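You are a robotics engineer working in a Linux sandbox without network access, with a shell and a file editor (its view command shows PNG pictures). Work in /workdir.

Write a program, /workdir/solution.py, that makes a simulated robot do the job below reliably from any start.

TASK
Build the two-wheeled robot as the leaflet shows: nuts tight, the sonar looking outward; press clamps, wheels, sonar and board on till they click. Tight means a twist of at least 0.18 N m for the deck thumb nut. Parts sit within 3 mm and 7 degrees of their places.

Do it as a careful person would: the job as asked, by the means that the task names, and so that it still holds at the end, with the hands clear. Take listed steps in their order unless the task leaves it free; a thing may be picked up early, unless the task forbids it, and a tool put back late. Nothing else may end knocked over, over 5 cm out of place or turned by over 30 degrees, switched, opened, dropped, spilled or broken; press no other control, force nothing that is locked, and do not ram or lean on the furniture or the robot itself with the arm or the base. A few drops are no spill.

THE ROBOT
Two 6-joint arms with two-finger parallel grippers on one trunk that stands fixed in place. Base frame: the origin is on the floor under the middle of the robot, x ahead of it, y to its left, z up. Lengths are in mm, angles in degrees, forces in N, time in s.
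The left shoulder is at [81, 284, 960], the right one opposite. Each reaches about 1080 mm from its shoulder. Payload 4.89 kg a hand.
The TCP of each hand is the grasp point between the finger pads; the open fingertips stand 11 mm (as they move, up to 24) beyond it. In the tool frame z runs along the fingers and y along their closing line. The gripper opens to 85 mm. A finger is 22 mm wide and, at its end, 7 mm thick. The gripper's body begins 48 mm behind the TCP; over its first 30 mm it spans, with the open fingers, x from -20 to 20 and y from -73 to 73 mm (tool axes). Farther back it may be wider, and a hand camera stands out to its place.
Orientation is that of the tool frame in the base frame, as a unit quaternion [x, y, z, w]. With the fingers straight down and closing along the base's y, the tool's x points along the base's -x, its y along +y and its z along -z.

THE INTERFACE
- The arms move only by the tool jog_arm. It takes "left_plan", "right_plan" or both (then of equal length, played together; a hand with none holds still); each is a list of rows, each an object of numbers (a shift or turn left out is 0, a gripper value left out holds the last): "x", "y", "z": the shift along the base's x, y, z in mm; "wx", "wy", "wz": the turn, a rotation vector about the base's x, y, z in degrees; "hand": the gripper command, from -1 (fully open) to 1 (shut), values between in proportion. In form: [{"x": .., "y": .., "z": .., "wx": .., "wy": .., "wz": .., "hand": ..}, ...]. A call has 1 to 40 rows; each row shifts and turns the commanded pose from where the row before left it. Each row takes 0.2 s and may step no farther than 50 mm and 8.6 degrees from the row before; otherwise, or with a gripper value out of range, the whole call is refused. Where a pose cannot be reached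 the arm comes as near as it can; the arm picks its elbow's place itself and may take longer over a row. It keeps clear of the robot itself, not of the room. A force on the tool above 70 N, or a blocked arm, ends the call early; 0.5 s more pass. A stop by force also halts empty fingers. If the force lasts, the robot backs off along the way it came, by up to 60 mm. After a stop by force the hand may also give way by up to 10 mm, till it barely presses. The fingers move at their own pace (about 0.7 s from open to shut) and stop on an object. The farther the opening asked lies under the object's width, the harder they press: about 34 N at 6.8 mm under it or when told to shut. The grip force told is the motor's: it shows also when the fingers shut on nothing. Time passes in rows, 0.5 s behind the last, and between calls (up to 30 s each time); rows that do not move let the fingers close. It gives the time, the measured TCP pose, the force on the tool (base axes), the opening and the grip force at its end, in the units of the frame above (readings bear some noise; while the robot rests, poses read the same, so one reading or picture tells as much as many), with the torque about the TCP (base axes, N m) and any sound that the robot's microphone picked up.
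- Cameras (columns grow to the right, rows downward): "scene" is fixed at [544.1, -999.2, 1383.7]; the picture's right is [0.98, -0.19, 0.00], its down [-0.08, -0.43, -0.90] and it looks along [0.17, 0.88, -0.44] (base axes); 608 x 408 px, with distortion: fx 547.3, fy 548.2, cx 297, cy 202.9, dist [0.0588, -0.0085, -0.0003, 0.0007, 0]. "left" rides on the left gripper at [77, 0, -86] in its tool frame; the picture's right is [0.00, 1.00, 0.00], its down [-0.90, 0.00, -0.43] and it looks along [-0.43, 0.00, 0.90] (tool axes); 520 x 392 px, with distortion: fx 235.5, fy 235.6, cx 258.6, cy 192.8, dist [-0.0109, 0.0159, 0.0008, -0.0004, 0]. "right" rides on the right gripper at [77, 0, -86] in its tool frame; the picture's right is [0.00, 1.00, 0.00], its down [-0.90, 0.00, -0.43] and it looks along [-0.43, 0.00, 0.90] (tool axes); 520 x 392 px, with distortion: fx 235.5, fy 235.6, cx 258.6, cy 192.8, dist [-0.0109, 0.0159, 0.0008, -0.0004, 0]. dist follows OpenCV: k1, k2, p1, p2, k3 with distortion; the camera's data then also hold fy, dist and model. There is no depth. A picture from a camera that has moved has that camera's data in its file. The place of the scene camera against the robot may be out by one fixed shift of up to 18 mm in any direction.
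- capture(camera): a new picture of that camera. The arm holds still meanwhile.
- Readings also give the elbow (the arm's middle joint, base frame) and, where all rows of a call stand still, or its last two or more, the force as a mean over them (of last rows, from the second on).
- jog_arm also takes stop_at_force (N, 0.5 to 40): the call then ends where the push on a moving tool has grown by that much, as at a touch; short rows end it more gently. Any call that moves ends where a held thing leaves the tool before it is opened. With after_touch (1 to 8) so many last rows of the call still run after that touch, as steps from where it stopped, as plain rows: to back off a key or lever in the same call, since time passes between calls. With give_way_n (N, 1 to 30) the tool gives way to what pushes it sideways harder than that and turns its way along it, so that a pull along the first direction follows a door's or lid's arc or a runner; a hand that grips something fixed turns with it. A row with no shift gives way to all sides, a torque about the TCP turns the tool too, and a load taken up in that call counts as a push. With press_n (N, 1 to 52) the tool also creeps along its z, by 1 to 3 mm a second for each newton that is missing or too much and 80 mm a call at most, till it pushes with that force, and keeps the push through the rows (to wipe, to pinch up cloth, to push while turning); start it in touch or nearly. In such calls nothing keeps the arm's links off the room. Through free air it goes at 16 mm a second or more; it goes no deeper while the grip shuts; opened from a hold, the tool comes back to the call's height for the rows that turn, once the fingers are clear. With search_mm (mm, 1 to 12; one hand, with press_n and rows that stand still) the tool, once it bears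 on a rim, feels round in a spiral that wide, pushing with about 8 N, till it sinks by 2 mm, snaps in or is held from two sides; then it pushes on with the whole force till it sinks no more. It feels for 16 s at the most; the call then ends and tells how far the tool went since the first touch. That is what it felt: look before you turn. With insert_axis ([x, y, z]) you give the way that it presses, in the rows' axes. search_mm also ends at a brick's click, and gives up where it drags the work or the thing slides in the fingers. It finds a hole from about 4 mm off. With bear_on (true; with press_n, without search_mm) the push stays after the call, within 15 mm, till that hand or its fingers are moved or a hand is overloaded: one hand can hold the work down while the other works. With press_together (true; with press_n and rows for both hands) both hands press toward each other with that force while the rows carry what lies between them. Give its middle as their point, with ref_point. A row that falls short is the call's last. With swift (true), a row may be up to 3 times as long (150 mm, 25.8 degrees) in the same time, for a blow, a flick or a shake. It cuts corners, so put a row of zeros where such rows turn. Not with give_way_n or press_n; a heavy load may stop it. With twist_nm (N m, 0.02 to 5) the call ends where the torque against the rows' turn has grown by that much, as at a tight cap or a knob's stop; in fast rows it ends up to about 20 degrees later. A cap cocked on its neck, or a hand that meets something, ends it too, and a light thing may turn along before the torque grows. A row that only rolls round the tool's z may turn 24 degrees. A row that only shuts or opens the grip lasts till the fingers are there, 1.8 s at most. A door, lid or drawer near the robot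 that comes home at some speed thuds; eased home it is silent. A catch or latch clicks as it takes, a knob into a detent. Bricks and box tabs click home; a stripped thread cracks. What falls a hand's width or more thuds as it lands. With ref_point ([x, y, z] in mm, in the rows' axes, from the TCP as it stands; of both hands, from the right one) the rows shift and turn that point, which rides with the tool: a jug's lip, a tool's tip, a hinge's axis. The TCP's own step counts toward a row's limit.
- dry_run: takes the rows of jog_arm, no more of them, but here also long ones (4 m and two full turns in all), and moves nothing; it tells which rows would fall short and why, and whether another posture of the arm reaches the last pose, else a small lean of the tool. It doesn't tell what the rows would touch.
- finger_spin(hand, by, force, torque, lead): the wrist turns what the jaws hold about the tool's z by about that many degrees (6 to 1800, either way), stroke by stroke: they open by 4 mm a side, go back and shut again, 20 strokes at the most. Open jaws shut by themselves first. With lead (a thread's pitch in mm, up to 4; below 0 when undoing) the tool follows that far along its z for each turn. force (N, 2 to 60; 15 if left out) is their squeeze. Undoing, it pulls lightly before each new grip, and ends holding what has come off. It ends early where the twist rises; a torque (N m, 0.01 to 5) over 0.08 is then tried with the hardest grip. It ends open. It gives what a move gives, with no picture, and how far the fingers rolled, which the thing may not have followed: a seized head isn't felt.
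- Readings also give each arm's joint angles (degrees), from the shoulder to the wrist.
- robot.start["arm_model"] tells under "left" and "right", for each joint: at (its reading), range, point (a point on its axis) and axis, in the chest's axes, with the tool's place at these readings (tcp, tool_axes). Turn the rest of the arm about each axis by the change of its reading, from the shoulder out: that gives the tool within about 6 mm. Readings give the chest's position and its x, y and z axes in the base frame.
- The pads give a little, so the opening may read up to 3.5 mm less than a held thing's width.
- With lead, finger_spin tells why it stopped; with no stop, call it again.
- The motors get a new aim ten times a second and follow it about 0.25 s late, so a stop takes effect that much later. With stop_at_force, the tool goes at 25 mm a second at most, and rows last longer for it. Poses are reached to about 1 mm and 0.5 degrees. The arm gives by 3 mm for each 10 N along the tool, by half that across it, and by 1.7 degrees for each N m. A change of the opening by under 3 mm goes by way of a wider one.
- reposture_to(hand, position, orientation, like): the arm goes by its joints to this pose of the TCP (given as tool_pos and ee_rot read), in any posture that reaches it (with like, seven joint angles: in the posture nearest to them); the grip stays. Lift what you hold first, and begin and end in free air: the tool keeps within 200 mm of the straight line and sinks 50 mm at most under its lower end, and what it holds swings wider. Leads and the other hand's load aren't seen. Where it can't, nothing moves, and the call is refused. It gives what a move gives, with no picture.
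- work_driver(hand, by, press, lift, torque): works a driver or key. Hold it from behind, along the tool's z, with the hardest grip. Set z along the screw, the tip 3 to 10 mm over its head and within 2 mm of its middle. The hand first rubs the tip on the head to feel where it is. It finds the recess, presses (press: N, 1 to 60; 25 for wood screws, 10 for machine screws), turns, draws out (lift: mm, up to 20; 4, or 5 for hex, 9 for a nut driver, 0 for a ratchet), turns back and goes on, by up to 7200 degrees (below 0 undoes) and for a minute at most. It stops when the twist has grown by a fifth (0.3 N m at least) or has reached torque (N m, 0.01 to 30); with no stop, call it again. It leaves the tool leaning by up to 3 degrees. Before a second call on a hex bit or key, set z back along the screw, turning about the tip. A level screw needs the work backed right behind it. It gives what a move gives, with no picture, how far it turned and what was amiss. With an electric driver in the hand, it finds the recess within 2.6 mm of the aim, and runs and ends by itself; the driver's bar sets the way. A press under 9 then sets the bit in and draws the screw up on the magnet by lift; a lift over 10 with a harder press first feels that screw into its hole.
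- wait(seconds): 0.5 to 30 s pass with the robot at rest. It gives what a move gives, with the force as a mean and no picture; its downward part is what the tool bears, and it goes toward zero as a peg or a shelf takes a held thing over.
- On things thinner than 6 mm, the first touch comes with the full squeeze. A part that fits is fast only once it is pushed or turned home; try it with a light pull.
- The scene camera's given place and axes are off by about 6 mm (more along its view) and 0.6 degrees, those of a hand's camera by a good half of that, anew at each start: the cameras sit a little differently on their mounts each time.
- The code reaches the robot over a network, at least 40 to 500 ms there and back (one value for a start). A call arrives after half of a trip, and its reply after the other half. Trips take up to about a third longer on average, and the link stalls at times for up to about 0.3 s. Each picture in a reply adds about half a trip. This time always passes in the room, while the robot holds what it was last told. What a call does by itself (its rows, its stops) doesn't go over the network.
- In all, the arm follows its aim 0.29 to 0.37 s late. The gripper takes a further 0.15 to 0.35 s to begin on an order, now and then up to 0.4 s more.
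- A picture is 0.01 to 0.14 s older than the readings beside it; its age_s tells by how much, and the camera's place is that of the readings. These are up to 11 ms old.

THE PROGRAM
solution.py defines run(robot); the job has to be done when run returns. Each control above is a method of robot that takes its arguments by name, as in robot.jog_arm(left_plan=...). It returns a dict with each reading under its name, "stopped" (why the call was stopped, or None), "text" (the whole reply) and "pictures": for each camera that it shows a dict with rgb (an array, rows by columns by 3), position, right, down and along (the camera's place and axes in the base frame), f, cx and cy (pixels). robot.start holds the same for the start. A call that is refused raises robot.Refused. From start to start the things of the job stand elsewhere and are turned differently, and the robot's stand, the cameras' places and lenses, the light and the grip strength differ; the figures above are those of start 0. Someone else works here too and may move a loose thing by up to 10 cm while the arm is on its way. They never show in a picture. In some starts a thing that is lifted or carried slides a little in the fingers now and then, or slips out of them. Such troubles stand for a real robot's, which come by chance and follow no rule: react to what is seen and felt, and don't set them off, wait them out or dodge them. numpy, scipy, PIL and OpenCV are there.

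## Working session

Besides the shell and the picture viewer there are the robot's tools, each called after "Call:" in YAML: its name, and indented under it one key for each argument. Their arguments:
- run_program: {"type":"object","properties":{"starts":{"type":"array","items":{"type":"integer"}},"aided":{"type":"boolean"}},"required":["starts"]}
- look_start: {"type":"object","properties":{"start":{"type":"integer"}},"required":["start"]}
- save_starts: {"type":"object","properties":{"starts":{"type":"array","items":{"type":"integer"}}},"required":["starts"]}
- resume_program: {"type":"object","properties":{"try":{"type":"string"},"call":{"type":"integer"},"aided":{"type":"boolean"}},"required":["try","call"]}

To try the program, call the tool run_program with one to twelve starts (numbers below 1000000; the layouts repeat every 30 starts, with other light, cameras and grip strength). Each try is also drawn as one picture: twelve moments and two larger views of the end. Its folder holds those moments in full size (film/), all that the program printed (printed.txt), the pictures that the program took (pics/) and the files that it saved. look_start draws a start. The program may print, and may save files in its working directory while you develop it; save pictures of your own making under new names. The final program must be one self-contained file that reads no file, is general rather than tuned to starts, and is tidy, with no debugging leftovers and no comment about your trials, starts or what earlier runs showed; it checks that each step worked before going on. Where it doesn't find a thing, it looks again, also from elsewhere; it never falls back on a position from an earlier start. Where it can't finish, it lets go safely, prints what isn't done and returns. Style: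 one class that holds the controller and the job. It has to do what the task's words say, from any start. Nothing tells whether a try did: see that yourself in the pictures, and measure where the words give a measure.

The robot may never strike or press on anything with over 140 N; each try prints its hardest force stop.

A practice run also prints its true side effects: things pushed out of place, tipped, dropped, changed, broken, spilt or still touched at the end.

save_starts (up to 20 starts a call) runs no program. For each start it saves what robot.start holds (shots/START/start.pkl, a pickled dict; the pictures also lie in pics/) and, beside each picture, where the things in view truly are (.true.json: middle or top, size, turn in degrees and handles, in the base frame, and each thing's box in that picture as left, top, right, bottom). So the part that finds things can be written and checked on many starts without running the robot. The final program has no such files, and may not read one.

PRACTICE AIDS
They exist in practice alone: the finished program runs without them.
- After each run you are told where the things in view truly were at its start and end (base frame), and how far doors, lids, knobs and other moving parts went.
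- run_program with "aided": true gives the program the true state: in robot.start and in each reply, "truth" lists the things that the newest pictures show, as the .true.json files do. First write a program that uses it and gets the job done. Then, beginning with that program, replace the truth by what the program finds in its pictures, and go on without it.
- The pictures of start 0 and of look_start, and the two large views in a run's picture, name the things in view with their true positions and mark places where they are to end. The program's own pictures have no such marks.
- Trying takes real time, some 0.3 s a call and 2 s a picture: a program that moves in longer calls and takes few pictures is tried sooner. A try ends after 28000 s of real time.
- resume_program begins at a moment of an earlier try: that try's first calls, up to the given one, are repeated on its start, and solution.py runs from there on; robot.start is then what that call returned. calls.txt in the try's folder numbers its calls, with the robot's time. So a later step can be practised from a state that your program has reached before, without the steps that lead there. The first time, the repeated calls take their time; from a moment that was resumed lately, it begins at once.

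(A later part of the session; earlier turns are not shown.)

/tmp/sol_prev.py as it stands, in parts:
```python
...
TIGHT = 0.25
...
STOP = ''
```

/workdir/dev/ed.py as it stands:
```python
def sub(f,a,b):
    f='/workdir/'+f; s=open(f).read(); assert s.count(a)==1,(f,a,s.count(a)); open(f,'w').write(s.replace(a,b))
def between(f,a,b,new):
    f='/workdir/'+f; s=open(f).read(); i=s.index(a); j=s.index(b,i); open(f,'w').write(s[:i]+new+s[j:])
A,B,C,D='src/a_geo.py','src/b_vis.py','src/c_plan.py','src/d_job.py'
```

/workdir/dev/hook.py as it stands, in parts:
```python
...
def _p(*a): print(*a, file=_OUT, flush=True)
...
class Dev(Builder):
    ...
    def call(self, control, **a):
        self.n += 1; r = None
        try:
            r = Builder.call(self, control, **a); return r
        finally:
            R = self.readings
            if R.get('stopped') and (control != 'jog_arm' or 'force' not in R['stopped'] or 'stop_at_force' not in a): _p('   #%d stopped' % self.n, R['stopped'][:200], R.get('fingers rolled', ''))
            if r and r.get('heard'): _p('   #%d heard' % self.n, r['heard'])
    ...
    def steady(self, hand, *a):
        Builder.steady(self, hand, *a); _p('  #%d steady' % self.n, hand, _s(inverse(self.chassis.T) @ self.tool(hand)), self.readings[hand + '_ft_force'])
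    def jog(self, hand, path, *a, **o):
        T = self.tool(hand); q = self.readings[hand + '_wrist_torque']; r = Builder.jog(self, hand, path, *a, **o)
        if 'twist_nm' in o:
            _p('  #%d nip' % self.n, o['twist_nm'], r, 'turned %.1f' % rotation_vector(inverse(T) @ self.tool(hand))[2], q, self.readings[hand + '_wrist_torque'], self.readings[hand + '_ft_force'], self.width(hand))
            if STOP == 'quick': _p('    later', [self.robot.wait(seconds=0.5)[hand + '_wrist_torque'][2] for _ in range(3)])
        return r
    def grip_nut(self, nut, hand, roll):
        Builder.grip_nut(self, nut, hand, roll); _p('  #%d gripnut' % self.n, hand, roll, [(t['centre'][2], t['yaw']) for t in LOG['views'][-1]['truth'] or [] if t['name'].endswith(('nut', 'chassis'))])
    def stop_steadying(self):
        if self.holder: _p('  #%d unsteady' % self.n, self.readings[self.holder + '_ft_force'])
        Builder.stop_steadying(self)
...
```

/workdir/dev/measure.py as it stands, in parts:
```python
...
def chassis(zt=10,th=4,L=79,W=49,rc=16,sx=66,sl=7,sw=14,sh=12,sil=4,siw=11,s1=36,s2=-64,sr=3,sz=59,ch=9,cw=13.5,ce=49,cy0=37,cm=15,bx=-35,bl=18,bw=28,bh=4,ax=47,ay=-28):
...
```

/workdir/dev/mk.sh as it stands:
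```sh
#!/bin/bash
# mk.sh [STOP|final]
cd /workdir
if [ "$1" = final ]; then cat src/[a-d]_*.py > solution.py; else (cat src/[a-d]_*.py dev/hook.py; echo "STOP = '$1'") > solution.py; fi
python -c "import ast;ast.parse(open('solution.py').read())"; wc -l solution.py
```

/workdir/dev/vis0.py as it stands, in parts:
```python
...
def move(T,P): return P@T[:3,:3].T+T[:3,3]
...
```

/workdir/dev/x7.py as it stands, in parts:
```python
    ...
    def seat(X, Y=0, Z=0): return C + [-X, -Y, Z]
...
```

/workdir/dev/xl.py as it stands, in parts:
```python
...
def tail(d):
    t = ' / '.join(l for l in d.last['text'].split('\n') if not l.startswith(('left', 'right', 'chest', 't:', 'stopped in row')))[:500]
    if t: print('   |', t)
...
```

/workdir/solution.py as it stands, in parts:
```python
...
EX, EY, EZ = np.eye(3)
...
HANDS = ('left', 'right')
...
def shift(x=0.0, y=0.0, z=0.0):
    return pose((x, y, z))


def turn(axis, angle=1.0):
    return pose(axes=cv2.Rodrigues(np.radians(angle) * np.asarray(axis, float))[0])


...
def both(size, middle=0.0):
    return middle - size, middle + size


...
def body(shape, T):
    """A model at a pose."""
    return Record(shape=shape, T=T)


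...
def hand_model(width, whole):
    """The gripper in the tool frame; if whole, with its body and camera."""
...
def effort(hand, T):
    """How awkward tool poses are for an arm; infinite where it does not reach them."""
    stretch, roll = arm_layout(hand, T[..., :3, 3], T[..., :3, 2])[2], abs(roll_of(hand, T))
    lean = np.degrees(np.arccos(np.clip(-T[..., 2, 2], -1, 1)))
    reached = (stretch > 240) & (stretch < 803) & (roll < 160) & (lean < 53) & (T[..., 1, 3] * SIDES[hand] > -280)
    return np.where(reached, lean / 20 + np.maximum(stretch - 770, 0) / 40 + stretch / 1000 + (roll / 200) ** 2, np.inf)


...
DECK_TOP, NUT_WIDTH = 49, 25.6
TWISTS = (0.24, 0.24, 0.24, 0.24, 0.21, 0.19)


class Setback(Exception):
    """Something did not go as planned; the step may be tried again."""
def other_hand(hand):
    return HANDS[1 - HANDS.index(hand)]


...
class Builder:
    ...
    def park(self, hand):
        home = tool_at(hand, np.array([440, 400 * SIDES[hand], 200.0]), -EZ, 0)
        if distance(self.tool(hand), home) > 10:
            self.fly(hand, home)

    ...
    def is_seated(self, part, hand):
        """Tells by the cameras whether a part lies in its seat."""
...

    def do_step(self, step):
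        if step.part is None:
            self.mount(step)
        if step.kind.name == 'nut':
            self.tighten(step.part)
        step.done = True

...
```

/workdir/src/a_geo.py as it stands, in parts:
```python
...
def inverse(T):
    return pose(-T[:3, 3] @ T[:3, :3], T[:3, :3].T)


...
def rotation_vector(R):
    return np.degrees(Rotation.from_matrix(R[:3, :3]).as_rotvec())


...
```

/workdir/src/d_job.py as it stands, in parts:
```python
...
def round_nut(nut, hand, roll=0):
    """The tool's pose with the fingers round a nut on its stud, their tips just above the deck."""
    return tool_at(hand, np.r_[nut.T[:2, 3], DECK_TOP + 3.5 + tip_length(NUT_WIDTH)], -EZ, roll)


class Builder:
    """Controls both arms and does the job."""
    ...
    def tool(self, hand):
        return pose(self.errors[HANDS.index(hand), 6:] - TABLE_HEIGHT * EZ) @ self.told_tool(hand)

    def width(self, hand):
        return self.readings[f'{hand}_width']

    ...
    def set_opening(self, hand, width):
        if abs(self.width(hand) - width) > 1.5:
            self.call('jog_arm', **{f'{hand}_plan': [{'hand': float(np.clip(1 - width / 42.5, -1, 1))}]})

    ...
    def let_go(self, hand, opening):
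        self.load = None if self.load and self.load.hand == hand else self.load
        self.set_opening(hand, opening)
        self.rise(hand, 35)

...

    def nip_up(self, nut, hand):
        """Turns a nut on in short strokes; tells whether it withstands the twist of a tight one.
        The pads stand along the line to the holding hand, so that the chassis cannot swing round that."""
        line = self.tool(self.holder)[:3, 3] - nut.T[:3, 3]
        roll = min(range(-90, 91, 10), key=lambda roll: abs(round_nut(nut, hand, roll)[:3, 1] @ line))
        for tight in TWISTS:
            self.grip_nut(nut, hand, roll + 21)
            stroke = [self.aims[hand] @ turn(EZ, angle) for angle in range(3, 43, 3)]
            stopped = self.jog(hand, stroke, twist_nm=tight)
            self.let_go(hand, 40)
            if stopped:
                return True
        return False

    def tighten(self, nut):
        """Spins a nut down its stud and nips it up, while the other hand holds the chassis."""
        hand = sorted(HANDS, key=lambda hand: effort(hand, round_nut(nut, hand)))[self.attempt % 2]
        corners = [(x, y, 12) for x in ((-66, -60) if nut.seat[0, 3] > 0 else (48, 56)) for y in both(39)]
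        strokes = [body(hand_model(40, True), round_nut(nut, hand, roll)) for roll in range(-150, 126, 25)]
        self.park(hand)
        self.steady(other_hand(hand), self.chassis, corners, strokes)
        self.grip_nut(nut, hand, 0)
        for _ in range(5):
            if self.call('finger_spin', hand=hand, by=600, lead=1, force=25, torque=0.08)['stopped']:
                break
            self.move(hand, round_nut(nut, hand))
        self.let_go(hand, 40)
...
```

```bash
cd /workdir; awk '/do_step nut/{f=1} f' runs/035_start1044/trace.txt | grep -E "nip|gripnut|stopped|SETBACK|do_step|steady [lr]|end" | sed -e 's/stopped in row/row/; s/the torque grew.*//; s/, (751.0, [-0-9.]*)//' | cut -c1-150 | awk '/gripnut/{g=$0; sub(/.*gripnut/,"",g); next} /nip/{print $1,$3,$4,$6,$12,$13,$14,$15,$16,g; next} {print}' | awk 'NR<=36 || NR>128' | head -75
```

```text
t587 #257 do_step nut
  #292 steady right [-69.5 50.7 35.4|179.9 50.7 104.4] [-5.7, -1.0, 21.1]
   #308 stopped the twist at the wrist rose to the torque asked for 351.0
#318 0.24 False 41.9 0.07] [1.0, -0.5, 0.4] 26.3  left 21 [(770.0, -88.0), (796.0, -90.0)]
#329 0.24 False 41.9 0.09] [0.6, 1.6, 2.0] 26.0  left 21 [(770.0, -88.0), (796.0, -99.0)]
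#339 0.24 False 41.7 0.1] [0.6, -0.2, 0.1] 26.2  left 21 [(770.0, -89.0), (796.0, -101.0)]
#349 0.24 False 41.9 0.13] [1.6, 0.4, 1.3] 26.1  left 21 [(770.0, -89.0), (796.0, -102.0)]
#359 0.21 False 41.8 0.13] [-0.4, 0.2, 0.5] 26.0  left 21 [(770.0, -89.0), (796.0, -103.0)]
#370 0.19 False 41.7 0.08] [-0.9, -0.1, -0.3] 26.1  left 21 [(770.0, -89.0), (796.0, -105.0)]
  #374 SETBACK the nut is not tight on the deck
t1037 #381 do_step nut
  #388 steady left [-68.8 -48.7 32.6|-139.5 0.0 -14.6] [-5.4, 1.6, 20.2]
   #398 stopped the twist at the wrist rose to the torque asked for 0.0
#407 0.24 False 41.9 0.09] [-0.1, 0.1, -0.5] 25.7  right 21 [(770.0, -91.0), (796.0, -107.0)]
#418 0.24 False 42.3 0.1] [1.5, 0.4, 2.6] 26.1  right 21 [(770.0, -91.0), (796.0, -108.0)]
#428 0.24 False 42.0 0.1] [2.1, 0.2, -0.2] 25.9  right 21 [(770.0, -91.0), (796.0, -109.0)]
#439 0.24 False 42.0 0.08] [1.2, -0.9, 1.7] 26.0  right 21 [(770.0, -91.0), (796.0, -110.0)]
#449 0.21 False 42.0 0.09] [0.7, 1.1, 0.0] 26.2  right 21 [(770.0, -91.0), (796.0, -111.0)]
#460 0.19 False 41.7 0.12] [-1.1, 2.1, 0.1] 26.2  right 21 [(770.0, -92.0), (796.0, -112.0)]
  #463 SETBACK the nut is not tight on the deck
t1259 #472 do_step nut
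  #483 steady right [-69.3 50.5 35.5|-179.9 50.6 107.0] [-6.5, -1.1, 20.0]
   #491 stopped the twist at the wrist rose to the torque asked for 0.0
#500 0.24 False 41.7 0.11] [0.9, -0.7, 0.5] 25.3  left 21 [(770.0, -91.0), (796.0, -112.0)]
#510 0.24 False 41.8 0.13] [0.7, 0.3, 0.3] 25.4  left 21 [(770.0, -91.0), (796.0, -112.0)]
#521 0.24 False 42.0 0.14] [1.7, 1.3, 2.1] 26.2  left 21 [(770.0, -91.0), (796.0, -113.0)]
#531 0.24 False 41.4 0.12] [1.1, 1.0, 0.4] 26.2  left 21 [(770.0, -92.0), (796.0, -114.0)]
#542 0.21 False 41.6 0.07] [-0.8, 0.2, 0.1] 26.0  left 21 [(770.0, -92.0), (796.0, -115.0)]
#552 0.19 False 41.9 0.14] [0.5, 1.8, 1.0] 26.0  left 21 [(770.0, -92.0), (796.0, -116.0)]
  #555 SETBACK the nut is not tight on the deck
t1489 #563 do_step nut
  #569 steady left [-71.6 -49.0 32.4|-139.3 0.3 -27.5] [-5.6, 0.2, 20.5]
   #578 stopped the twist at the wrist rose to the torque asked for 0.0
#587 0.24 False 41.8 0.07] [-0.1, 1.4, -1.0] 25.9  right 21 [(771.0, -93.0), (797.0, -117.0)]
#597 0.24 False 41.9 0.15] [0.1, 2.1, -0.3] 26.2  right 21 [(771.0, -94.0), (798.0, -118.0)]
#607 0.24 False 41.9 0.14] [-2.2, 1.4, 0.6] 25.9  right 21 [(771.0, -94.0), (798.0, -119.0)]
#1464 0.24 False 41.7 0.11] [-0.9, -1.6, 0.0] 26.1  right -29 [(770.0, -102.0), (796.0, -134.0), (796.0, 149.0)]
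#1475 0.24 False 41.9 0.13] [-0.9, -3.0, -0.4] 26.0  right -29 [(770.0, -102.0), (796.0, -134.0), (796.0, 149.0)]
#1485 0.24 False 41.7 0.17] [-0.5, -2.6, 2.6] 26.0  right -29 [(770.0, -102.0), (796.0, -134.0), (796.0, 149.0)]
#1496 0.24 False 41.7 0.14] [-0.2, -1.6, 1.3] 26.0  right -29 [(770.0, -102.0), (796.0, -134.0), (796.0, 148.0)]
#1508 0.21 False 41.7 0.14] [0.7, 1.0, -0.5] 26.0  right -29 [(770.0, -102.0), (796.0, -134.0), (796.0, 148.0)]
#1518 0.19 False 42.0 0.09] [-1.5, -1.9, 2.1] 25.8  right -29 [(770.0, -102.0), (796.0, -135.0), (796.0, 148.0)]
  #1521 SETBACK the nut is not tight on the deck
t4016 #1528 do_step nut
  #1538 steady right [62.3 42.8 37.0|179.8 40.7 27.0] [-3.1, -3.1, 19.5]
   #1548 stopped the twist at the wrist rose to the torque asked for 0.0
#1558 0.24 False 41.9 0.14] [0.8, -0.3, -0.5] 25.4  left 51 [(770.0, -102.0), (796.0, -134.0), (796.0, 148.0)]
#1568 0.24 False 41.6 0.14] [0.1, 1.4, 1.5] 25.9  left 51 [(770.0, -102.0), (796.0, -134.0), (796.0, 147.0)]
#1578 0.24 False 41.9 0.1] [0.5, -0.3, 2.6] 25.5  left 51 [(770.0, -102.0), (796.0, -134.0), (796.0, 147.0)]
#1588 0.24 False 41.7 0.06] [0.4, 0.5, 0.6] 25.7  left 51 [(770.0, -102.0), (796.0, -134.0), (796.0, 147.0)]
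#1598 0.21 False 41.9 0.08] [-1.9, 0.2, 0.0] 25.6  left 51 [(770.0, -102.0), (796.0, -134.0), (796.0, 147.0)]
#1608 0.19 False 42.0 0.07] [-1.7, 0.7, 0.2] 25.8  left 51 [(770.0, -103.0), (796.0, -135.0), (796.0, 146.0)]
  #1611 SETBACK the nut is not tight on the deck
t4240 #1617 do_step nut
  #1624 steady left [63.4 -41.9 36.6|179.7 40.6 -17.1] [-2.6, -0.5, 19.0]
   #1632 stopped the twist at the wrist rose to the torque asked for 1.0
#1643 0.24 False 41.6 0.12] [-1.3, -0.6, -0.8] 25.9  right -29 [(770.0, -103.0), (796.0, -135.0), (796.0, 146.0)]
#1654 0.24 False 41.5 0.11] [1.2, -0.4, 0.4] 26.1  right -29 [(770.0, -103.0), (796.0, -135.0), (796.0, 146.0)]
#1665 0.24 False 41.5 0.11] [-0.1, -0.5, 2.5] 25.9  right -29 [(770.0, -103.0), (796.0, -135.0), (796.0, 146.0)]
#1675 0.24 False 42.0 0.12] [0.1, -1.5, 0.2] 26.1  right -29 [(770.0, -103.0), (796.0, -135.0), (796.0, 146.0)]
#1685 0.21 False 41.6 0.15] [-1.6, -1.2, 2.2] 26.0  right -29 [(770.0, -103.0), (796.0, -135.0), (796.0, 146.0)]
#1695 0.19 False 41.5 0.13] [0.3, -1.3, 0.7] 26.0  right -29 [(770.0, -103.0), (796.0, -134.0), (796.0, 146.0)]
  #1698 SETBACK the nut is not tight on the deck
end t4458 calls 1703 pics 227 real 6559 cpu 198
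```

```bash
cd /workdir; awk '/do_step nut/{f=1} f' runs/035_start1044/trace.txt | grep -E " nip " | awk '{printf "%s ", $9}' | tr -d ']'; echo
python - <<'E'
exec(open('dev/ed.py').read())
sub('dev/hook.py',"    def stop_steadying(self):",'''    def nip_up(self, nut, hand):
        if STOP != 'quick': return Builder.nip_up(self, nut, hand)
        line = self.tool(self.holder)[:3, 3] - nut.T[:3, 3]
        roll = min(range(-90, 91, 10), key=lambda roll: abs(round_nut(nut, hand, roll)[:3, 1] @ line))
        R = self.readings; q = lambda: R[hand + '_wrist_torque'][2]
        self.grip_nut(nut, hand, roll + 30); _p('force', R[hand + '_finger_force']); o = []
        for i in range(40):
            self.call('jog_arm', **{hand + '_plan': [{'wz': -1.5}, {}, {}]}); o.append('%.2f/%.1f' % (q(), self.width(hand)))
        _p('static', *o); self.let_go(hand, 40)
        for speed in (1.5, 3, 8, 20):
            self.grip_nut(nut, hand, roll + 30)
            for tw in (0.30, 0.27, 0.24, 0.21, 0.18, 0.15):
                q0 = np.mean([self.call('wait', seconds=0.5) and q() for _ in range(3)]); T = self.tool(hand)
                r = self.call('jog_arm', **{hand + '_plan': [{'wz': -speed}] * round(60 / speed)}, twist_nm=tw)
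                _p('  speed', speed, tw, bool(r['stopped']), 'pre %.2f post %.2f' % (q0, q()), 'turned %.0f' % rotation_vector(inverse(T) @ self.tool(hand))[2])
                self.aims[hand] = self.tool(hand); self.set_opening(hand, 38)
                if r['stopped']: break
                self.move(hand, round_nut(nut, hand, roll + 30)); self.set_opening(hand, -5)
            self.let_go(hand, 40)
        for by, tw, force in ((60, 0.3, 25), (60, 0.25, 25), (60, 0.21, 25), (60, 0.18, 25), (200, 0.3, 60), (200, 0.24, 60), (200, 0.2, 60)):
            self.grip_nut(nut, hand, roll + 30); t = R['t']
            r = self.call('finger_spin', hand=hand, by=by, lead=1, force=force, torque=tw); _p('  spin', by, tw, force, r['stopped'], r.get('fingers rolled'), '%.0fs' % (R['t'] - t))
            self.let_go(hand, 40)
        _p(r['text']); self.grip_nut(nut, hand, roll)
        raise ValueError('experiment over')
    def stop_steadying(self):''')
E
dev/mk.sh quick
```

```text
-0.01 0.01 0.0 0.02 0.05 0.05 0.0 0.03 0.01 -0.03 0.01 -0.01 -0.02 -0.02 -0.01 0.0 -0.04 0.05 -0.01 -0.03 0.01 0.02 -0.04 -0.02 -0.04 -0.05 -0.03 -0.02 -0.08 -0.02 0.0 -0.02 0.02 -0.03 -0.02 -0.01 -0.02 -0.03 0.03 0.03 -0.01 0.03 0.01 0.02 -0.02 0.0 0.0 -0.03 -0.02 -0.04 -0.02 0.0 0.02 0.0 0.04 -0.01 0.01 -0.02 0.02 0.02 0.0 0.01 0.0 0.0 0.02 -0.01 0.02 -0.01 0.0 0.01 0.02 0.03 0.05 0.06 0.0 0.0 0.03 -0.01 0.0 0.0 -0.02 0.01 0.02 0.0 0.01 -0.02 -0.01 0.03 -0.03 -0.01 -0.03 
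1643 solution.py
```

Call:
run_program:
  starts: [1044,1060,1046]
  aided: true

```text
start 1044: the program ran to its end; ended at 1518 s after 639 calls; force stops 0; side effects: bot chassis is still touched; bot nut is still touched; picture: runs/036_start1044/film.png
truly, at the start (base frame, mm): robot chassis middle [822.0, 71.0, 770.0], turned 89.0 degrees; drive motor middle [725.0, 198.0, 754.0], turned -92.0 degrees; deck pillar middle [698.0, 28.0, 756.0], turned -30.0 degrees; drive motor middle [725.0, -158.0, 754.0], turned -91.0 degrees; deck pillar middle [630.0, 20.0, 756.0], turned 116.0 degrees; battery pack middle [881.0, -33.0, 750.0], turned -161.0 degrees; top deck middle [900.0, 338.0, 757.0], turned -175.0 degrees; motor clamp middle [766.0, 156.0, 758.0], turned -46.0 degrees; motor clamp middle [776.0, -16.0, 754.0], turned 175.0 degrees; drive wheel middle [725.0, 315.0, 770.0], turned 70.0 degrees; drive wheel middle [725.0, -275.0, 770.0], turned 70.0 degrees; deck thumb nut middle [752.0, 274.0, 751.0], turned -118.0 degrees; deck thumb nut middle [898.0, -170.0, 751.0], turned 157.0 degrees; control board middle [854.0, -100.0, 753.0], turned -88.0 degrees; sonar head middle [676.0, 88.0, 747.0], turned -145.0 degrees; first robot tray middle [790.0, 245.0, 747.0], turned -90.0 degrees
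truly, at the end (base frame, mm): robot chassis middle [685.0, 29.0, 770.0], turned -98.0 degrees; drive motor middle [725.0, 198.0, 754.0], turned -93.0 degrees; deck pillar middle [748.0, 20.0, 768.0], turned -24.0 degrees; drive motor middle [725.0, -158.0, 754.0], turned -91.0 degrees; deck pillar middle [649.0, 35.0, 768.0], turned 113.0 degrees; battery pack middle [881.0, -33.0, 750.0], turned -161.0 degrees; top deck middle [700.0, 27.0, 790.0], turned -98.0 degrees; motor clamp middle [766.0, 156.0, 758.0], turned -46.0 degrees; motor clamp middle [790.0, 219.0, 758.0], turned 180.0 degrees; drive wheel middle [725.0, 315.0, 770.0], turned 71.0 degrees; drive wheel middle [725.0, -275.0, 770.0], turned 70.0 degrees; deck thumb nut middle [649.0, 34.0, 796.0], turned -127.0 degrees; control board middle [854.0, -100.0, 753.0], turned -88.0 degrees; sonar head middle [771.0, -200.0, 751.0], turned -90.0 degrees; second robot tray middle [790.0, -205.0, 747.0], turned -90.0 degrees; first robot tray middle [790.0, 245.0, 747.0], turned -90.0 degrees
^
  File "solution.py", line 1636, in persist
    return Builder.persist(self, wrapped, *a)
           ~~~~~~~~~~~~~~~^^^^^^^^^^^^^^^^^^^
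  File "solution.py", line 1502, in persist
    return action(*arguments)
  File "solution.py", line 1632, in wrapped
    try: return action(*a)
                ~~~~~~^^^^
  File "solution.py", line 1486, in do_step
    self.tighten(step.part)
    ~~~~~~~~~~~~^^^^^^^^^^^
  File "solution.py", line 1477, in tighten
    tight = self.nip_up(nut, hand)
  File "solution.py", line 1625, in nip_up
    raise ValueError('experiment over')
ValueError: experiment over

start 1060: the program ran to its end; ended at 1990 s after 849 calls; force stops 0; side effects: bot chassis is still touched; bot nut is still touched; picture: runs/036_start1060/film.png
truly, at the start (base frame, mm): robot chassis middle [879.0, 18.0, 770.0], turned 90.0 degrees; drive motor middle [775.0, 198.0, 754.0], turned -91.0 degrees; deck pillar middle [828.0, 443.0, 756.0], turned -33.0 degrees; drive motor middle [786.0, -155.0, 754.0], turned -88.0 degrees; deck pillar middle [688.0, -259.0, 756.0], turned 44.0 degrees; battery pack middle [785.0, 382.0, 750.0], turned -13.0 degrees; top deck middle [929.0, 303.0, 758.0], turned -15.0 degrees; motor clamp middle [703.0, 128.0, 754.0], turned 10.0 degrees; motor clamp middle [885.0, -337.0, 754.0], turned -122.0 degrees; drive wheel middle [775.0, 315.0, 770.0], turned 70.0 degrees; drive wheel middle [785.0, -271.0, 770.0], turned 69.0 degrees; deck thumb nut middle [692.0, 360.0, 747.0], turned 106.0 degrees; deck thumb nut middle [734.0, -46.0, 747.0], turned 76.0 degrees; control board middle [712.0, 52.0, 749.0], turned 153.0 degrees; sonar head middle [827.0, -398.0, 747.0], turned 37.0 degrees; first robot tray middle [840.0, 245.0, 747.0], turned -90.0 degrees
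truly, at the end (base frame, mm): robot chassis middle [768.0, 41.0, 770.0], turned -124.0 degrees; drive motor middle [775.0, 198.0, 754.0], turned -93.0 degrees; deck pillar middle [820.0, 5.0, 768.0], turned -100.0 degrees; drive motor middle [840.0, -203.0, 754.0], turned -10.0 degrees; deck pillar middle [737.0, 61.0, 768.0], turned 42.0 degrees; battery pack middle [785.0, 382.0, 750.0], turned -13.0 degrees; top deck middle [779.0, 33.0, 790.0], turned -124.0 degrees; motor clamp middle [702.0, 128.0, 754.0], turned 11.0 degrees; motor clamp middle [885.0, -337.0, 754.0], turned -122.0 degrees; drive wheel middle [775.0, 315.0, 770.0], turned 71.0 degrees; drive wheel middle [785.0, -271.0, 770.0], turned 69.0 degrees; deck thumb nut middle [692.0, 360.0, 747.0], turned 106.0 degrees; deck thumb nut middle [738.0, 61.0, 796.0], turned 42.0 degrees; control board middle [827.0, 245.0, 753.0], turned 90.0 degrees; sonar head middle [827.0, -398.0, 747.0], turned 37.0 degrees; second robot tray middle [851.0, -202.0, 747.0], turned -91.0 degrees
Setback: the chassis has moved.
Setback: the chassis cannot be held.
^
  File "solution.py", line 1636, in persist
    return Builder.persist(self, wrapped, *a)
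           ~~~~~~~~~~~~~~~^^^^^^^^^^^^^^^^^^^
  File "solution.py", line 1502, in persist
    return action(*arguments)
  File "solution.py", line 1632, in wrapped
    try: return action(*a)
                ~~~~~~^^^^
  File "solution.py", line 1486, in do_step
    self.tighten(step.part)
    ~~~~~~~~~~~~^^^^^^^^^^^
  File "solution.py", line 1477, in tighten
    tight = self.nip_up(nut, hand)
  File "solution.py", line 1625, in nip_up
    raise ValueError('experiment over')
ValueError: experiment over

start 1046: the program ran to its end; ended at 1608 s after 647 calls; force stops 0; side effects: bot chassis is still touched; bot nut is still touched; picture: runs/036_start1046/film.png
truly, at the start (base frame, mm): robot chassis middle [762.0, -51.0, 770.0], turned -84.0 degrees; drive motor middle [684.0, 193.0, 754.0], turned -90.0 degrees; deck pillar middle [651.0, 165.0, 760.0], turned 141.0 degrees; drive motor middle [675.0, -209.0, 754.0], turned -87.0 degrees; deck pillar middle [623.0, 2.0, 756.0], turned -152.0 degrees; battery pack middle [819.0, 163.0, 754.0], turned 1.0 degrees; top deck middle [803.0, 232.0, 757.0], turned -82.0 degrees; motor clamp middle [786.0, 44.0, 754.0], turned 127.0 degrees; motor clamp middle [878.0, -265.0, 754.0], turned 0.0 degrees; drive wheel middle [683.0, 309.0, 770.0], turned 69.0 degrees; drive wheel middle [675.0, -325.0, 770.0], turned 69.0 degrees; deck thumb nut middle [684.0, 67.0, 747.0], turned -84.0 degrees; deck thumb nut middle [600.0, -270.0, 747.0], turned -109.0 degrees; control board middle [626.0, -63.0, 749.0], turned -124.0 degrees; sonar head middle [662.0, -386.0, 747.0], turned 80.0 degrees; first robot tray middle [748.0, 240.0, 747.0], turned -89.0 degrees
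truly, at the end (base frame, mm): robot chassis middle [636.0, 4.0, 770.0], turned -96.0 degrees; drive motor middle [684.0, 193.0, 754.0], turned -91.0 degrees; deck pillar middle [699.0, -2.0, 768.0], turned 118.0 degrees; drive motor middle [675.0, -209.0, 754.0], turned -87.0 degrees; deck pillar middle [600.0, 9.0, 768.0], turned -161.0 degrees; battery pack middle [819.0, 163.0, 754.0], turned 1.0 degrees; top deck middle [650.0, 3.0, 790.0], turned -97.0 degrees; motor clamp middle [786.0, 44.0, 754.0], turned 127.0 degrees; drive wheel middle [683.0, 309.0, 770.0], turned 69.0 degrees; drive wheel middle [675.0, -325.0, 770.0], turned 69.0 degrees; deck thumb nut middle [726.0, 97.0, 747.0], turned -82.0 degrees; deck thumb nut middle [600.0, 9.0, 796.0], turned -154.0 degrees; control board middle [745.0, -244.0, 753.0], turned -90.0 degrees; sonar head middle [662.0, -386.0, 747.0], turned 80.0 degrees; first robot tray middle [748.0, 240.0, 747.0], turned -89.0 degrees; second robot tray middle [740.0, -255.0, 747.0], turned -90.0 degrees
Setback: the chassis has moved.
^
  File "solution.py", line 1636, in persist
    return Builder.persist(self, wrapped, *a)
           ~~~~~~~~~~~~~~~^^^^^^^^^^^^^^^^^^^
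  File "solution.py", line 1502, in persist
    return action(*arguments)
  File "solution.py", line 1632, in wrapped
    try: return action(*a)
                ~~~~~~^^^^
  File "solution.py", line 1486, in do_step
    self.tighten(step.part)
    ~~~~~~~~~~~~^^^^^^^^^^^
  File "solution.py", line 1477, in tighten
    tight = self.nip_up(nut, hand)
  File "solution.py", line 1625, in nip_up
    raise ValueError('experiment over')
ValueError: experiment over
```

```bash
cd /workdir; for s in 1044 1060 1046; do echo == $s; awk '/do_step nut/{f=1} f' runs/036_start$s/trace.txt | grep -E "^force|^static|speed|  spin|gripnut|SETBACK|heard|steady [lr]|^end" | sed -e 's/, (7[45][0-9].0, [-0-9.]*)//; s/the twist at the wrist//; s/.*gripnut/   g/; s/\.0//g' | awk '/^   g/{printf "%s", $0; next} {print}' | cut -c1-520; done
```

```text
== 1044
  #296 steady right [-69.4 50 35|-179.9 50.6 105.4] [-6.2, -0.3, 20.9]
   g left 0 [(770, -90), (802, -97)]   g left 30 [(770, -89), (796, -91)]force 20.7
static 08/25.7 07/25.7 08/25.7 03/25.7 0.11/25.7 08/25.7 0.11/26.1 08/26.1 0.14/26.1 09/26.1 07/26.1 0.12/26.1 06/26.1 07/26.1 06/26.1 09/25.4 08/25.4 09/25.4 06/25.9 09/25.9 0.11/25.9 0.15/25.9 0.12/25.9 09/25.9 0.10/25.9 0.10/25.9 09/25.5 04/25.5 06/25.5 0.12/26 0.16/26 08/26 07/26 07/26 09/26 09/26 08/26 0.11/26 09/25.7 09/25.7
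   g left 30 [(770, -90), (796, -106)]  speed 1.5 0.3 False pre -00 post 0.11 turned 60
  speed 1.5 0.27 False pre 03 post 0.12 turned 59
  speed 1.5 0.24 False pre -02 post 0.10 turned 60
  speed 1.5 0.21 False pre -01 post 07 turned 59
  speed 1.5 0.18 False pre 01 post 0.12 turned 60
  speed 1.5 0.15 True pre 03 post -0.13 turned 14
   g left 30 [(770, -90), (796, -113)]  speed 3 0.3 False pre -01 post 0.14 turned 60
  speed 3 0.27 False pre 02 post 0.10 turned 60
  speed 3 0.24 False pre 01 post 0.10 turned 60
  speed 3 0.21 False pre -02 post 0.19 turned 60
  speed 3 0.18 False pre 02 post 0.19 turned 60
  speed 3 0.15 False pre 02 post 0.14 turned 60
   g left 30 [(770, -90), (796, -117)]  speed 8 0.3 False pre 04 post 07 turned 64
  speed 8 0.27 False pre 02 post 0.13 turned 64
  speed 8 0.24 False pre 04 post 09 turned 64
  speed 8 0.21 False pre 01 post 0.14 turned 64
  speed 8 0.18 False pre 01 post 0.13 turned 64
  speed 8 0.15 True pre 01 post -0.10 turned 2
   g left 30 [(770, -90), (796, -118)]  speed 20 0.3 False pre 01 post 0.18 turned 60
  speed 20 0.27 False pre 02 post 0.16 turned 60
  speed 20 0.24 False pre 03 post 0.25 turned 60
  speed 20 0.21 False pre 01 post 0.21 turned 59
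  speed 20 0.18 False pre 03 post 0.17 turned 60
  speed 20 0.15 True pre 00 post -0.10 turned 19
   g left 30 [(770, -90), (796, -118)]  spin 60 0.3 25 None 60 7s
   g left 30 [(770, -90), (796, -118)]  spin 60 0.25 25 None 60 8s
   g left 30 [(770, -91), (796, -119)]  spin 60 0.21 25 None 60 8s
   g left 30 [(770, -91), (796, -119)]  spin 60 0.18 25  rose to the torque asked for 25 15s
   g left 30 [(770, -91), (796, -120)]  spin 200 0.3 60 None 200 21s
   g left 30 [(770, -94), (796, -122)]  spin 200 0.24 60 None 200 21s
   g left 30 [(770, -97), (796, -126)]  spin 200 0.2 60 None 200 22s
   g left 0 [(770, -98), (796, -127)]end t1518 calls 639 pics 82 real 3276 cpu 35
== 1060
  #244 steady right [-69.2 50.6 35.3|-180 50.8 105.2] [-6.8, -0.4, 19.5]
   g left 0 [(770, -90), (802, 107)]   g left 30 [(770, -90), (796, 114)]force 27.9
static 06/26.5 07/26.5 08/26.5 09/26.5 0.10/26.5 06/26.5 09/26.5 09/26.5 0.13/26.5 09/26.5 09/25.7 0.13/25.7 -02/25.7 0.14/25.7 0.15/26.2 0.15/26.2 0.16/26.2 0.11/26.2 0.14/26.2 0.14/26.2 0.10/26.2 07/26.2 0.11/26.2 01/25.6 0.13/25.6 0.11/25.6 09/26.2 08/26.2 0.10/26.2 0.16/26.2 0.13/26.2 09/26.2 0.10/26.2 03/26.2 0.14/26.2 0.15/25.4 0.17/25.4 0.11/25.4 0.15/26.1 0.19/26.1
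   g left 30 [(770, -91), (796, 95)]  speed 1.5 0.3 False pre 01 post 0.18 turned 60
  speed 1.5 0.27 False pre 01 post 0.14 turned 60
  speed 1.5 0.24 False pre 04 post 0.17 turned 60
  speed 1.5 0.21 False pre 05 post 0.13 turned 60
  speed 1.5 0.18 False pre 05 post 0.16 turned 60
  speed 1.5 0.15 True pre 01 post -08 turned 4
   g left 30 [(770, -92), (796, 85)]  speed 3 0.3 False pre -00 post 0.13 turned 60
  speed 3 0.27 False pre 02 post 0.12 turned 60
  speed 3 0.24 False pre 02 post 0.19 turned 60
  speed 3 0.21 True pre 00 post -0.10 turned 12
   g left 30 [(770, -92), (796, 82)]  speed 8 0.3 False pre 02 post 0.13 turned 64
  speed 8 0.27 False pre 03 post 0.17 turned 64
  speed 8 0.24 False pre 00 post 0.20 turned 64
  speed 8 0.21 False pre 04 post 0.21 turned 64
  speed 8 0.18 True pre 04 post -0.14 turned 5
   g left 30 [(770, -92), (796, 81)]  speed 20 0.3 False pre 03 post 0.15 turned 60
  speed 20 0.27 False pre 01 post 0.19 turned 60
  speed 20 0.24 False pre 04 post 0.16 turned 60
  speed 20 0.21 True pre -04 post -04 turned 14
   g left 30 [(770, -93), (796, 81)]  spin 60 0.3 25 None 60 8s
   g left 30 [(770, -93), (796, 80)]  spin 60 0.25 25 None 60 9s
   g left 30 [(770, -94), (796, 79)]  spin 60 0.21 25 None 60 19s
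   g left 30 [(770, -95), (796, 77)]  spin 60 0.18 25  rose to the torque asked for 0 13s
   g left 30 [(770, -95), (796, 77)]  spin 200 0.3 60 the grip shut on nothing 180 31s
  #528 SETBACK the chassis has moved
  #542 SETBACK the chassis cannot be held
  #555 steady right [-71.4 47.6 32.6|139.3 0 28.9] [-5.4, -0.3, 19.1]
   g left 0 [(770, -119), (796, 53)]   g left 0 [(770, -118), (796, 54)]force 28
static 0.16/25.6 0.15/25.6 0.17/25.6 0.16/25.6 0.12/25.6 0.15/25.6 0.20/25.2 0.14/25.2 0.16/25.2 0.20/26.1 0.20/26.1 0.16/26.1 0.14/26.1 0.12/26.1 0.11/26.1 09/26.1 0.12/25.8 0.13/25.8 0.10/25.8 0.17/25.9 0.15/25.9 09/25.9 0.11/25.9 0.17/25.9 0.17/25.9 0.17/25.9 0.12/25.8 0.18/25.8 0.20/25.8 0.13/26.1 0.17/26.1 0.22/26.1 0.11/26.1 0.12/26.1 0.15/26.1 09/26.1 09/26.1 0.10/25.6 0.14/25.6 0.12/25.9
   g left 0 [(770, -119), (796, 51)]  speed 1.5 0.3 False pre -01 post 0.18 turned 60
  speed 1.5 0.27 False pre 02 post 0.13 turned 60
  speed 1.5 0.24 False pre 00 post 09 turned 60
  speed 1.5 0.21 True pre -00 post -09 turned 18
   g left 0 [(770, -119), (796, 50)]  speed 3 0.3 False pre 02 post 0.12 turned 60
  speed 3 0.27 False pre 06 post 0.12 turned 60
  speed 3 0.24 False pre 01 post 0.11 turned 60
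  speed 3 0.21 False pre 01 post 0.11 turned 60
  speed 3 0.18 True pre 03 post -0.10 turned 15
   g left 0 [(770, -119), (796, 48)]  speed 8 0.3 False pre -01 post 0.14 turned 64
  speed 8 0.27 False pre 01 post 0.16 turned 64
  speed 8 0.24 False pre 03 post 0.16 turned 64
  speed 8 0.21 False pre 03 post 0.17 turned 64
  speed 8 0.18 False pre 01 post 0.15 turned 63
  speed 8 0.15 True pre 05 post -0.17 turned 8
   g left 0 [(770, -119), (796, 47)]  speed 20 0.3 False pre -02 post 0.14 turned 59
  speed 20 0.27 False pre 03 post 0.16 turned 60
  speed 20 0.24 False pre 01 post 0.12 turned 60
  speed 20 0.21 True pre -00 post -0.11 turned 20
   g left 0 [(770, -119), (796, 47)]  spin 60 0.3 25 None 60 8s
   g left 0 [(770, -120), (796, 46)]  spin 60 0.25 25 None 60 8s
   g left 0 [(770, -120), (796, 46)]  spin 60 0.21 25  rose to the torque asked for 16 14s
   g left 0 [(770, -120), (796, 46)]  spin 60 0.18 25  rose to the torque asked for 0 13s
   g left 0 [(770, -120), (796, 46)]  spin 200 0.3 60 None 200 22s
   g left 0 [(770, -122), (796, 44)]  spin 200 0.24 60 None 200 22s
   g left 0 [(770, -123), (796, 42)]  spin 200 0.2 60  rose to the torque asked for 8 14s
   g left -30 [(770, -124), (796, 42)]end t1990 calls 849 pics 95 real 4540 cpu 39
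== 1046
  #230 steady left [-68.9 -49.6 30.7|-129.7 0.3 -14.8] [-5.5, 2.7, 20.1]
   g right 0 [(774, -90), (806, -74)]   g right 30 [(772, -88), (798, -70)]force 34.6
static 05/25.6 04/25.6 08/25.6 0.10/25.6 0.10/25.6 0.15/25.6 0.12/25.6 0.19/25.6 0.16/25.6 0.18/25.6 0.17/25.6 0.19/25.6 0.25/25.6 0.15/25.6 0.19/25.6 0.20/25.6 0.23/25.6 0.22/25.6 0.28/25.6 0.23/25.6 0.20/25.6 0.19/25.6 0.18/25.6 0.10/25.9 0.13/25.9 0.19/25.9 0.14/25.9 0.18/25.9 0.15/25.9 0.22/25.9 0.18/25.9 0.20/26.2 0.24/26.2 0.20/26.2 0.20/26.2 0.24/26.2 0.21/26.2 0.19/26.2 0.20/26.2 0.17/25.8
   g right 30 [(773, -88), (799, -103)]  speed 1.5 0.3 False pre 05 post 0.15 turned 60
  speed 1.5 0.27 True pre 09 post -03 turned 56
   g right 30 [(773, -88), (798, -124)]  speed 3 0.3 True pre 03 post -0.25 turned 34
   g right 30 [(772, -88), (798, -129)]  speed 8 0.3 False pre 03 post 0.29 turned 64
  speed 8 0.27 False pre 09 post 0.26 turned 64
  speed 8 0.24 False pre 09 post 0.23 turned 63
  speed 8 0.21 True pre 09 post -0.18 turned 10
   g right 30 [(772, -87), (798, -138)]  speed 20 0.3 False pre 05 post 0.23 turned 60
  speed 20 0.27 True pre 06 post -0.26 turned 41
   g right 30 [(772, -85), (798, -136)]  spin 60 0.3 25 None 60 9s
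   g right 30 [(772, -87), (798, -140)]  spin 60 0.25 25  rose to the torque asked for 0 13s
   g right 30 [(772, -86), (798, -139)]  spin 60 0.21 25  rose to the torque asked for 0 12s
   g right 30 [(772, -86), (798, -138)]  spin 60 0.18 25  rose to the torque asked for 0 13s
   g right 30 [(772, -85), (798, -137)]  spin 200 0.3 60 the grip shut on nothing 162 41s
  #434 SETBACK the chassis has moved
  #454 steady left [-63.4 -49.7 32.7|-139.4 0 -20.9] [-5.8, 1.4, 19.2]
   g right 0 [(770, -99), (796, -157)]   g right 20 [(770, -99), (796, -157)]force 34.8
static 0.19/25.6 0.17/25.6 0.20/25.6 0.23/26.1 0.21/26.1 0.19/26.1 0.20/26.1 0.22/26.1 0.24/26.1 0.20/26.1 0.26/25.9 0.29/25.9 0.31/25.9 0.27/25.8 0.30/25.8 0.22/25.8 0.24/25.8 0.22/25.8 0.19/25.8 0.20/25.8 0.19/25.6 0.17/25.6 0.23/25.6 0.24/26 0.26/26 0.25/26 0.19/26 0.22/26 0.20/26 0.20/26 0.19/25.6 0.28/25.6 0.28/26.1 0.27/26.1 0.31/26.1 0.24/26.1 0.24/26.1 0.22/26.1 0.15/26.1 0.20/26.1
   g right 20 [(771, -99), (797, -157)]  speed 1.5 0.3 True pre -01 post -0.15 turned 28
   g right 20 [(771, -99), (797, -157)]  speed 3 0.3 False pre 02 post 0.19 turned 60
  speed 3 0.27 True pre 01 post -0.28 turned 15
   g right 20 [(771, -99), (797, -157)]  speed 8 0.3 True pre -03 post -0.23 turned 16
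   g right 20 [(771, -98), (797, -156)]  speed 20 0.3 True pre -02 post -0.16 turned 19
   g right 20 [(771, -98), (797, -156)]  spin 60 0.3 25  rose to the torque asked for 16 14s
   g right 20 [(771, -98), (797, -156)]  spin 60 0.25 25  rose to the torque asked for 0 13s
   g right 20 [(771, -98), (797, -156)]  spin 60 0.21 25  rose to the torque asked for 0 13s
   g right 20 [(771, -97), (797, -155)]  spin 60 0.18 25  rose to the torque asked for 0 13s
   g right 20 [(771, -97), (797, -155)]  spin 200 0.3 60  rose to the torque asked for 0 14s
   g right 20 [(771, -97), (797, -154)]  spin 200 0.24 60  rose to the torque asked for 0 13s
   g right 20 [(771, -96), (797, -154)]  spin 200 0.2 60  rose to the torque asked for 0 14s
   g right -10 [(771, -97), (797, -154)]end t1608 calls 647 pics 96 real 3431 cpu 57
```

```bash
cd /workdir; nproc; free -g | head -2; uptime; python - <<'E'
exec(open('dev/ed.py').read())
between(D,"    def nip_up(self, nut, hand):","    def do_step(",'''    def spin(self, nut, hand, roll, angles, torque):
        """Spins a nut by one angle after the other; tells whether the twist rose to the torque on the way."""
        self.grip_nut(nut, hand, roll)
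        for angle in angles:
            reason = self.call('finger_spin', hand=hand, by=angle, lead=1, force=25, torque=torque)['stopped'] or ''
            if reason:
                break
            self.move(hand, round_nut(nut, hand, roll))
        self.let_go(hand, 40)
        return 'torque asked' in reason

    def slow_strokes(self, nut, hand, roll, torque):
        """Turns a nut on with the hardest grip; tells whether the twist rose to the torque.
        A weak grip slips before that, but each stroke still takes the nut a little farther."""
        self.grip_nut(nut, hand, roll)
        for stroke in range(4):
            if stroke:
                self.set_opening(hand, 38)
                self.move(hand, round_nut(nut, hand, roll))
                self.set_opening(hand, -5)
            if self.jog(hand, [self.aims[hand] @ turn(EZ, 1.5 * i) for i in range(1, 39)], twist_nm=torque):
                break
        reason = self.readings['stopped'] or ''
        self.let_go(hand, 40)
        return 'torque grew' in reason

    def nip_up(self, nut, hand):
        """Tightens a nut that is down on the deck; gives the twist that it withstood, or None.
        The pads stand along the line to the holding hand, so that the chassis cannot swing round that hand."""
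        line = self.tool(self.holder)[:3, 3] - nut.T[:3, 3]
        roll = 28 + min(range(-90, 91, 10), key=lambda roll: abs(round_nut(nut, hand, roll)[:3, 1] @ line))
        for torque in AIMED_TWISTS:
            if self.slow_strokes(nut, hand, roll, torque):
                return torque
        return TIGHT if self.spin(nut, hand, roll, [60] * 3, TIGHT) else None

    def tighten(self, nut):
        """Spins a nut down its stud and nips it up, while the other hand holds the chassis."""
        hand = sorted(HANDS, key=lambda hand: effort(hand, round_nut(nut, hand)))[self.attempt % 2]
        corners = [(x, y, 12) for x in ((-66, -60) if nut.seat[0, 3] > 0 else (48, 56)) for y in both(39)]
        strokes = [body(hand_model(40, True), round_nut(nut, hand, roll)) for roll in range(-150, 126, 25)]
        self.park(hand)
        self.steady(other_hand(hand), self.chassis, corners, strokes)
        if not self.spin(nut, hand, 0, [600] * 5, SNUG) and self.attempt < 2:
            raise Setback('the nut does not come down on the deck')
        nut.seat = shift(*nut.seat[:2, 3], DECK_TOP + 7)
        torque = self.nip_up(nut, hand)
        self.stop_steadying()
        if not self.is_seated(nut, hand) or not torque and self.attempt < 2:
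            raise Setback('the nut is not tight on the deck')
        print(f'A nut withstood {torque} N m.' if torque else f'Not sure: the fingers slip on a nut before {TIGHT} N m.')

''')
sub(D,"TWISTS = (0.24, 0.24, 0.24, 0.24, 0.21, 0.19)\n","SNUG, TIGHT, AIMED_TWISTS = 0.08, 0.18, (0.25, 0.21, 0.21, 0.21)\n")
between('dev/hook.py',"    def nip_up(self, nut, hand):","    def stop_steadying(self):","")
E
dev/mk.sh final; python -m pyflakes solution.py 2>&1 | head; awk 'length>160' solution.py | wc -l; sed -n '/def grip_nut/,/def free_hands/p' solution.py; sed -n '/^def loaded/,/^HALF/p' solution.py;  sed -n '/def refine(/,/def refine_hold/p' solution.py
```

```text
2
               total        used        free      shared  buff/cache   available
Mem:               3           0           3           0           0           3
 13:30:40 up  1:29,  0 users,  load average: 0.00, 0.00, 0.00
1549 solution.py
python3.13: No module named pyflakes
0
    def grip_nut(self, nut, hand, roll):
        """Looks from above where a nut is, and shuts the fingers on it."""
        self.reshape(hand, 60)
        self.travel(hand, shift(z=38) @ round_nut(nut, hand, roll))
        if not self.follow_chassis([self.look(hand)]):
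            raise Setback('the chassis has moved')
        self.set_opening(hand, 38)
        self.close_on(hand, round_nut(nut, hand, roll), NUT_WIDTH)

    def spin(self, nut, hand, roll, angles, torque):
        """Spins a nut by one angle after the other; tells whether the twist rose to the torque on the way."""
        self.grip_nut(nut, hand, roll)
        for angle in angles:
            reason = self.call('finger_spin', hand=hand, by=angle, lead=1, force=25, torque=torque)['stopped'] or ''
            if reason:
                break
            self.move(hand, round_nut(nut, hand, roll))
        self.let_go(hand, 40)
        return 'torque asked' in reason

    def slow_strokes(self, nut, hand, roll, torque):
        """Turns a nut on with the hardest grip; tells whether the twist rose to the torque.
        A weak grip slips before that, but each stroke still takes the nut a little farther."""
        self.grip_nut(nut, hand, roll)
        for stroke in range(4):
            if stroke:
                self.set_opening(hand, 38)
                self.move(hand, round_nut(nut, hand, roll))
                self.set_opening(hand, -5)
            if self.jog(hand, [self.aims[hand] @ turn(EZ, 1.5 * i) for i in range(1, 39)], twist_nm=torque):
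                break
        reason = self.readings['stopped'] or ''
        self.let_go(hand, 40)
        return 'torque grew' in reason

    def nip_up(self, nut, hand):
        """Tightens a nut that is down on the deck; gives the twist that it withstood, or None.
        The pads stand along the line to the holding hand, so that the chassis cannot swing round that hand."""
        line = self.tool(self.holder)[:3, 3] - nut.T[:3, 3]
        roll = 28 + min(range(-90, 91, 10), key=lambda roll: abs(round_nut(nut, hand, roll)[:3, 1] @ line))
        for torque in AIMED_TWISTS:
            if self.slow_strokes(nut, hand, roll, torque):
                return torque
        return TIGHT if self.spin(nut, hand, roll, [60] * 3, TIGHT) else None

    def tighten(self, nut):
        """Spins a nut down its stud and nips it up, while the other hand holds the chassis."""
        hand = sorted(HANDS, key=lambda hand: effort(hand, round_nut(nut, hand)))[self.attempt % 2]
        corners = [(x, y, 12) for x in ((-66, -60) if nut.seat[0, 3] > 0 else (48, 56)) for y in both(39)]
        strokes = [body(hand_model(40, True), round_nut(nut, hand, roll)) for roll in range(-150, 126, 25)]
        self.park(hand)
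        self.steady(other_hand(hand), self.chassis, corners, strokes)
        if not self.spin(nut, hand, 0, [600] * 5, SNUG) and self.attempt < 2:
            raise Setback('the nut does not come down on the deck')
        nut.seat = shift(*nut.seat[:2, 3], DECK_TOP + 7)
        torque = self.nip_up(nut, hand)
        self.stop_steadying()
        if not self.is_seated(nut, hand) or not torque and self.attempt < 2:
            raise Setback('the nut is not tight on the deck')
        print(f'A nut withstood {torque} N m.' if torque else f'Not sure: the fingers slip on a nut before {TIGHT} N m.')

    def do_step(self, step):
        if step.part is None:
            self.mount(step)
        if step.kind.name == 'nut':
            self.tighten(step.part)
        step.done = True

    def free_hands(self):
def loaded(kind, riders):
    """A kind of thing with the parts that sit on it as one model; each large part's top is a further mark."""
    shape = model(kind.shape.solids + [(moved(part.seat, corners), colour) for part in riders for corners, colour in part.shape.solids], step=2.5)
    marks = [Record(rest=kind.rests[0], colour=colour, spots=top_spots(part.shape, colour, part.seat))
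             for part in riders[::-1] if part.shape.radius > 30 for colour in [part.kind.marks[0].colour] if colour != 'black']
    return Record(**{**vars(kind), 'shape': shape, 'marks': marks + kind.marks})


HALF = turns(EZ, 2)
    def refine(self, part, views):
        """Fits a loose part to the views; tells whether the newest of them shows it there."""
        if part is self.chassis and self.mounted_parts():
            return self.follow_chassis(views)
        others = self.others(part)
        found = close_fit(part.shape, part.T, views, others)
        found = levelled(part.kind, polish(part.shape, found, views, others) if found.merit > 0.3 else found, views, others)
        found.merit = agreement(part.shape, found.T, views[:2], others)
        gone = views[-1].glare < DAZZLED and edge_agreement(part.shape, found.T, views[-1], others)[0] < 0.35
        if gone or credit(part.kind, found, others) < BELIEVABLE:
            return False
        part.T = yellow_side_found(part.shape, found.T, views, others) if part.kind.name == 'wheel' else found.T
        return True

    def follow_chassis(self, views):
        """Fits the chassis, with what is on it, to the views; tells whether they show it there."""
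        others = self.others(self.chassis)
        found = flat_fit(self.chassis.shape, self.chassis.T, views, others)
        if min(found.merit, agreement(found.shape, found.T, views[-1:], others) + 0.05) < BELIEVABLE:
            return False
        self.set_chassis(found.T)
        return True

    def inspect(self, part, hand):
        """Looks closely at a part from two sides. If it has gone, looks for it around there, then on the whole bench."""
        riders = self.mounted_parts() if part is self.chassis else []
        for attempt in range(4):
            point = middle_of(part)
            views = self.look_clearly(hand, point, -50, 85) + self.look_clearly(hand, point, 50, 85)
            if views and self.refine(part, views):
                return views
            kind, others = loaded(part.kind, riders) if riders else part.kind, self.others(part, *riders)
            area = both(150, point[0]), both(150, point[1])
            found = attempt == 0 and search(kind, views, area, others)
            if not found:
                views += self.scan(both(50, point[0]), both(60, point[1]), 30 * attempt, 150)
                found = search(kind, views, area, others, (2, 14, 30, 50))
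            found = found or search(kind, views + self.scan_bench(30 * attempt), self.bench_area(), others)
            if found:
                part.T = found.T
                self.set_chassis(self.chassis.T)
                hand = nearer_hand(middle_of(part))
        raise Setback(f'the {part.kind.name} is not to be seen')

    def refine_hold(self, views):
```

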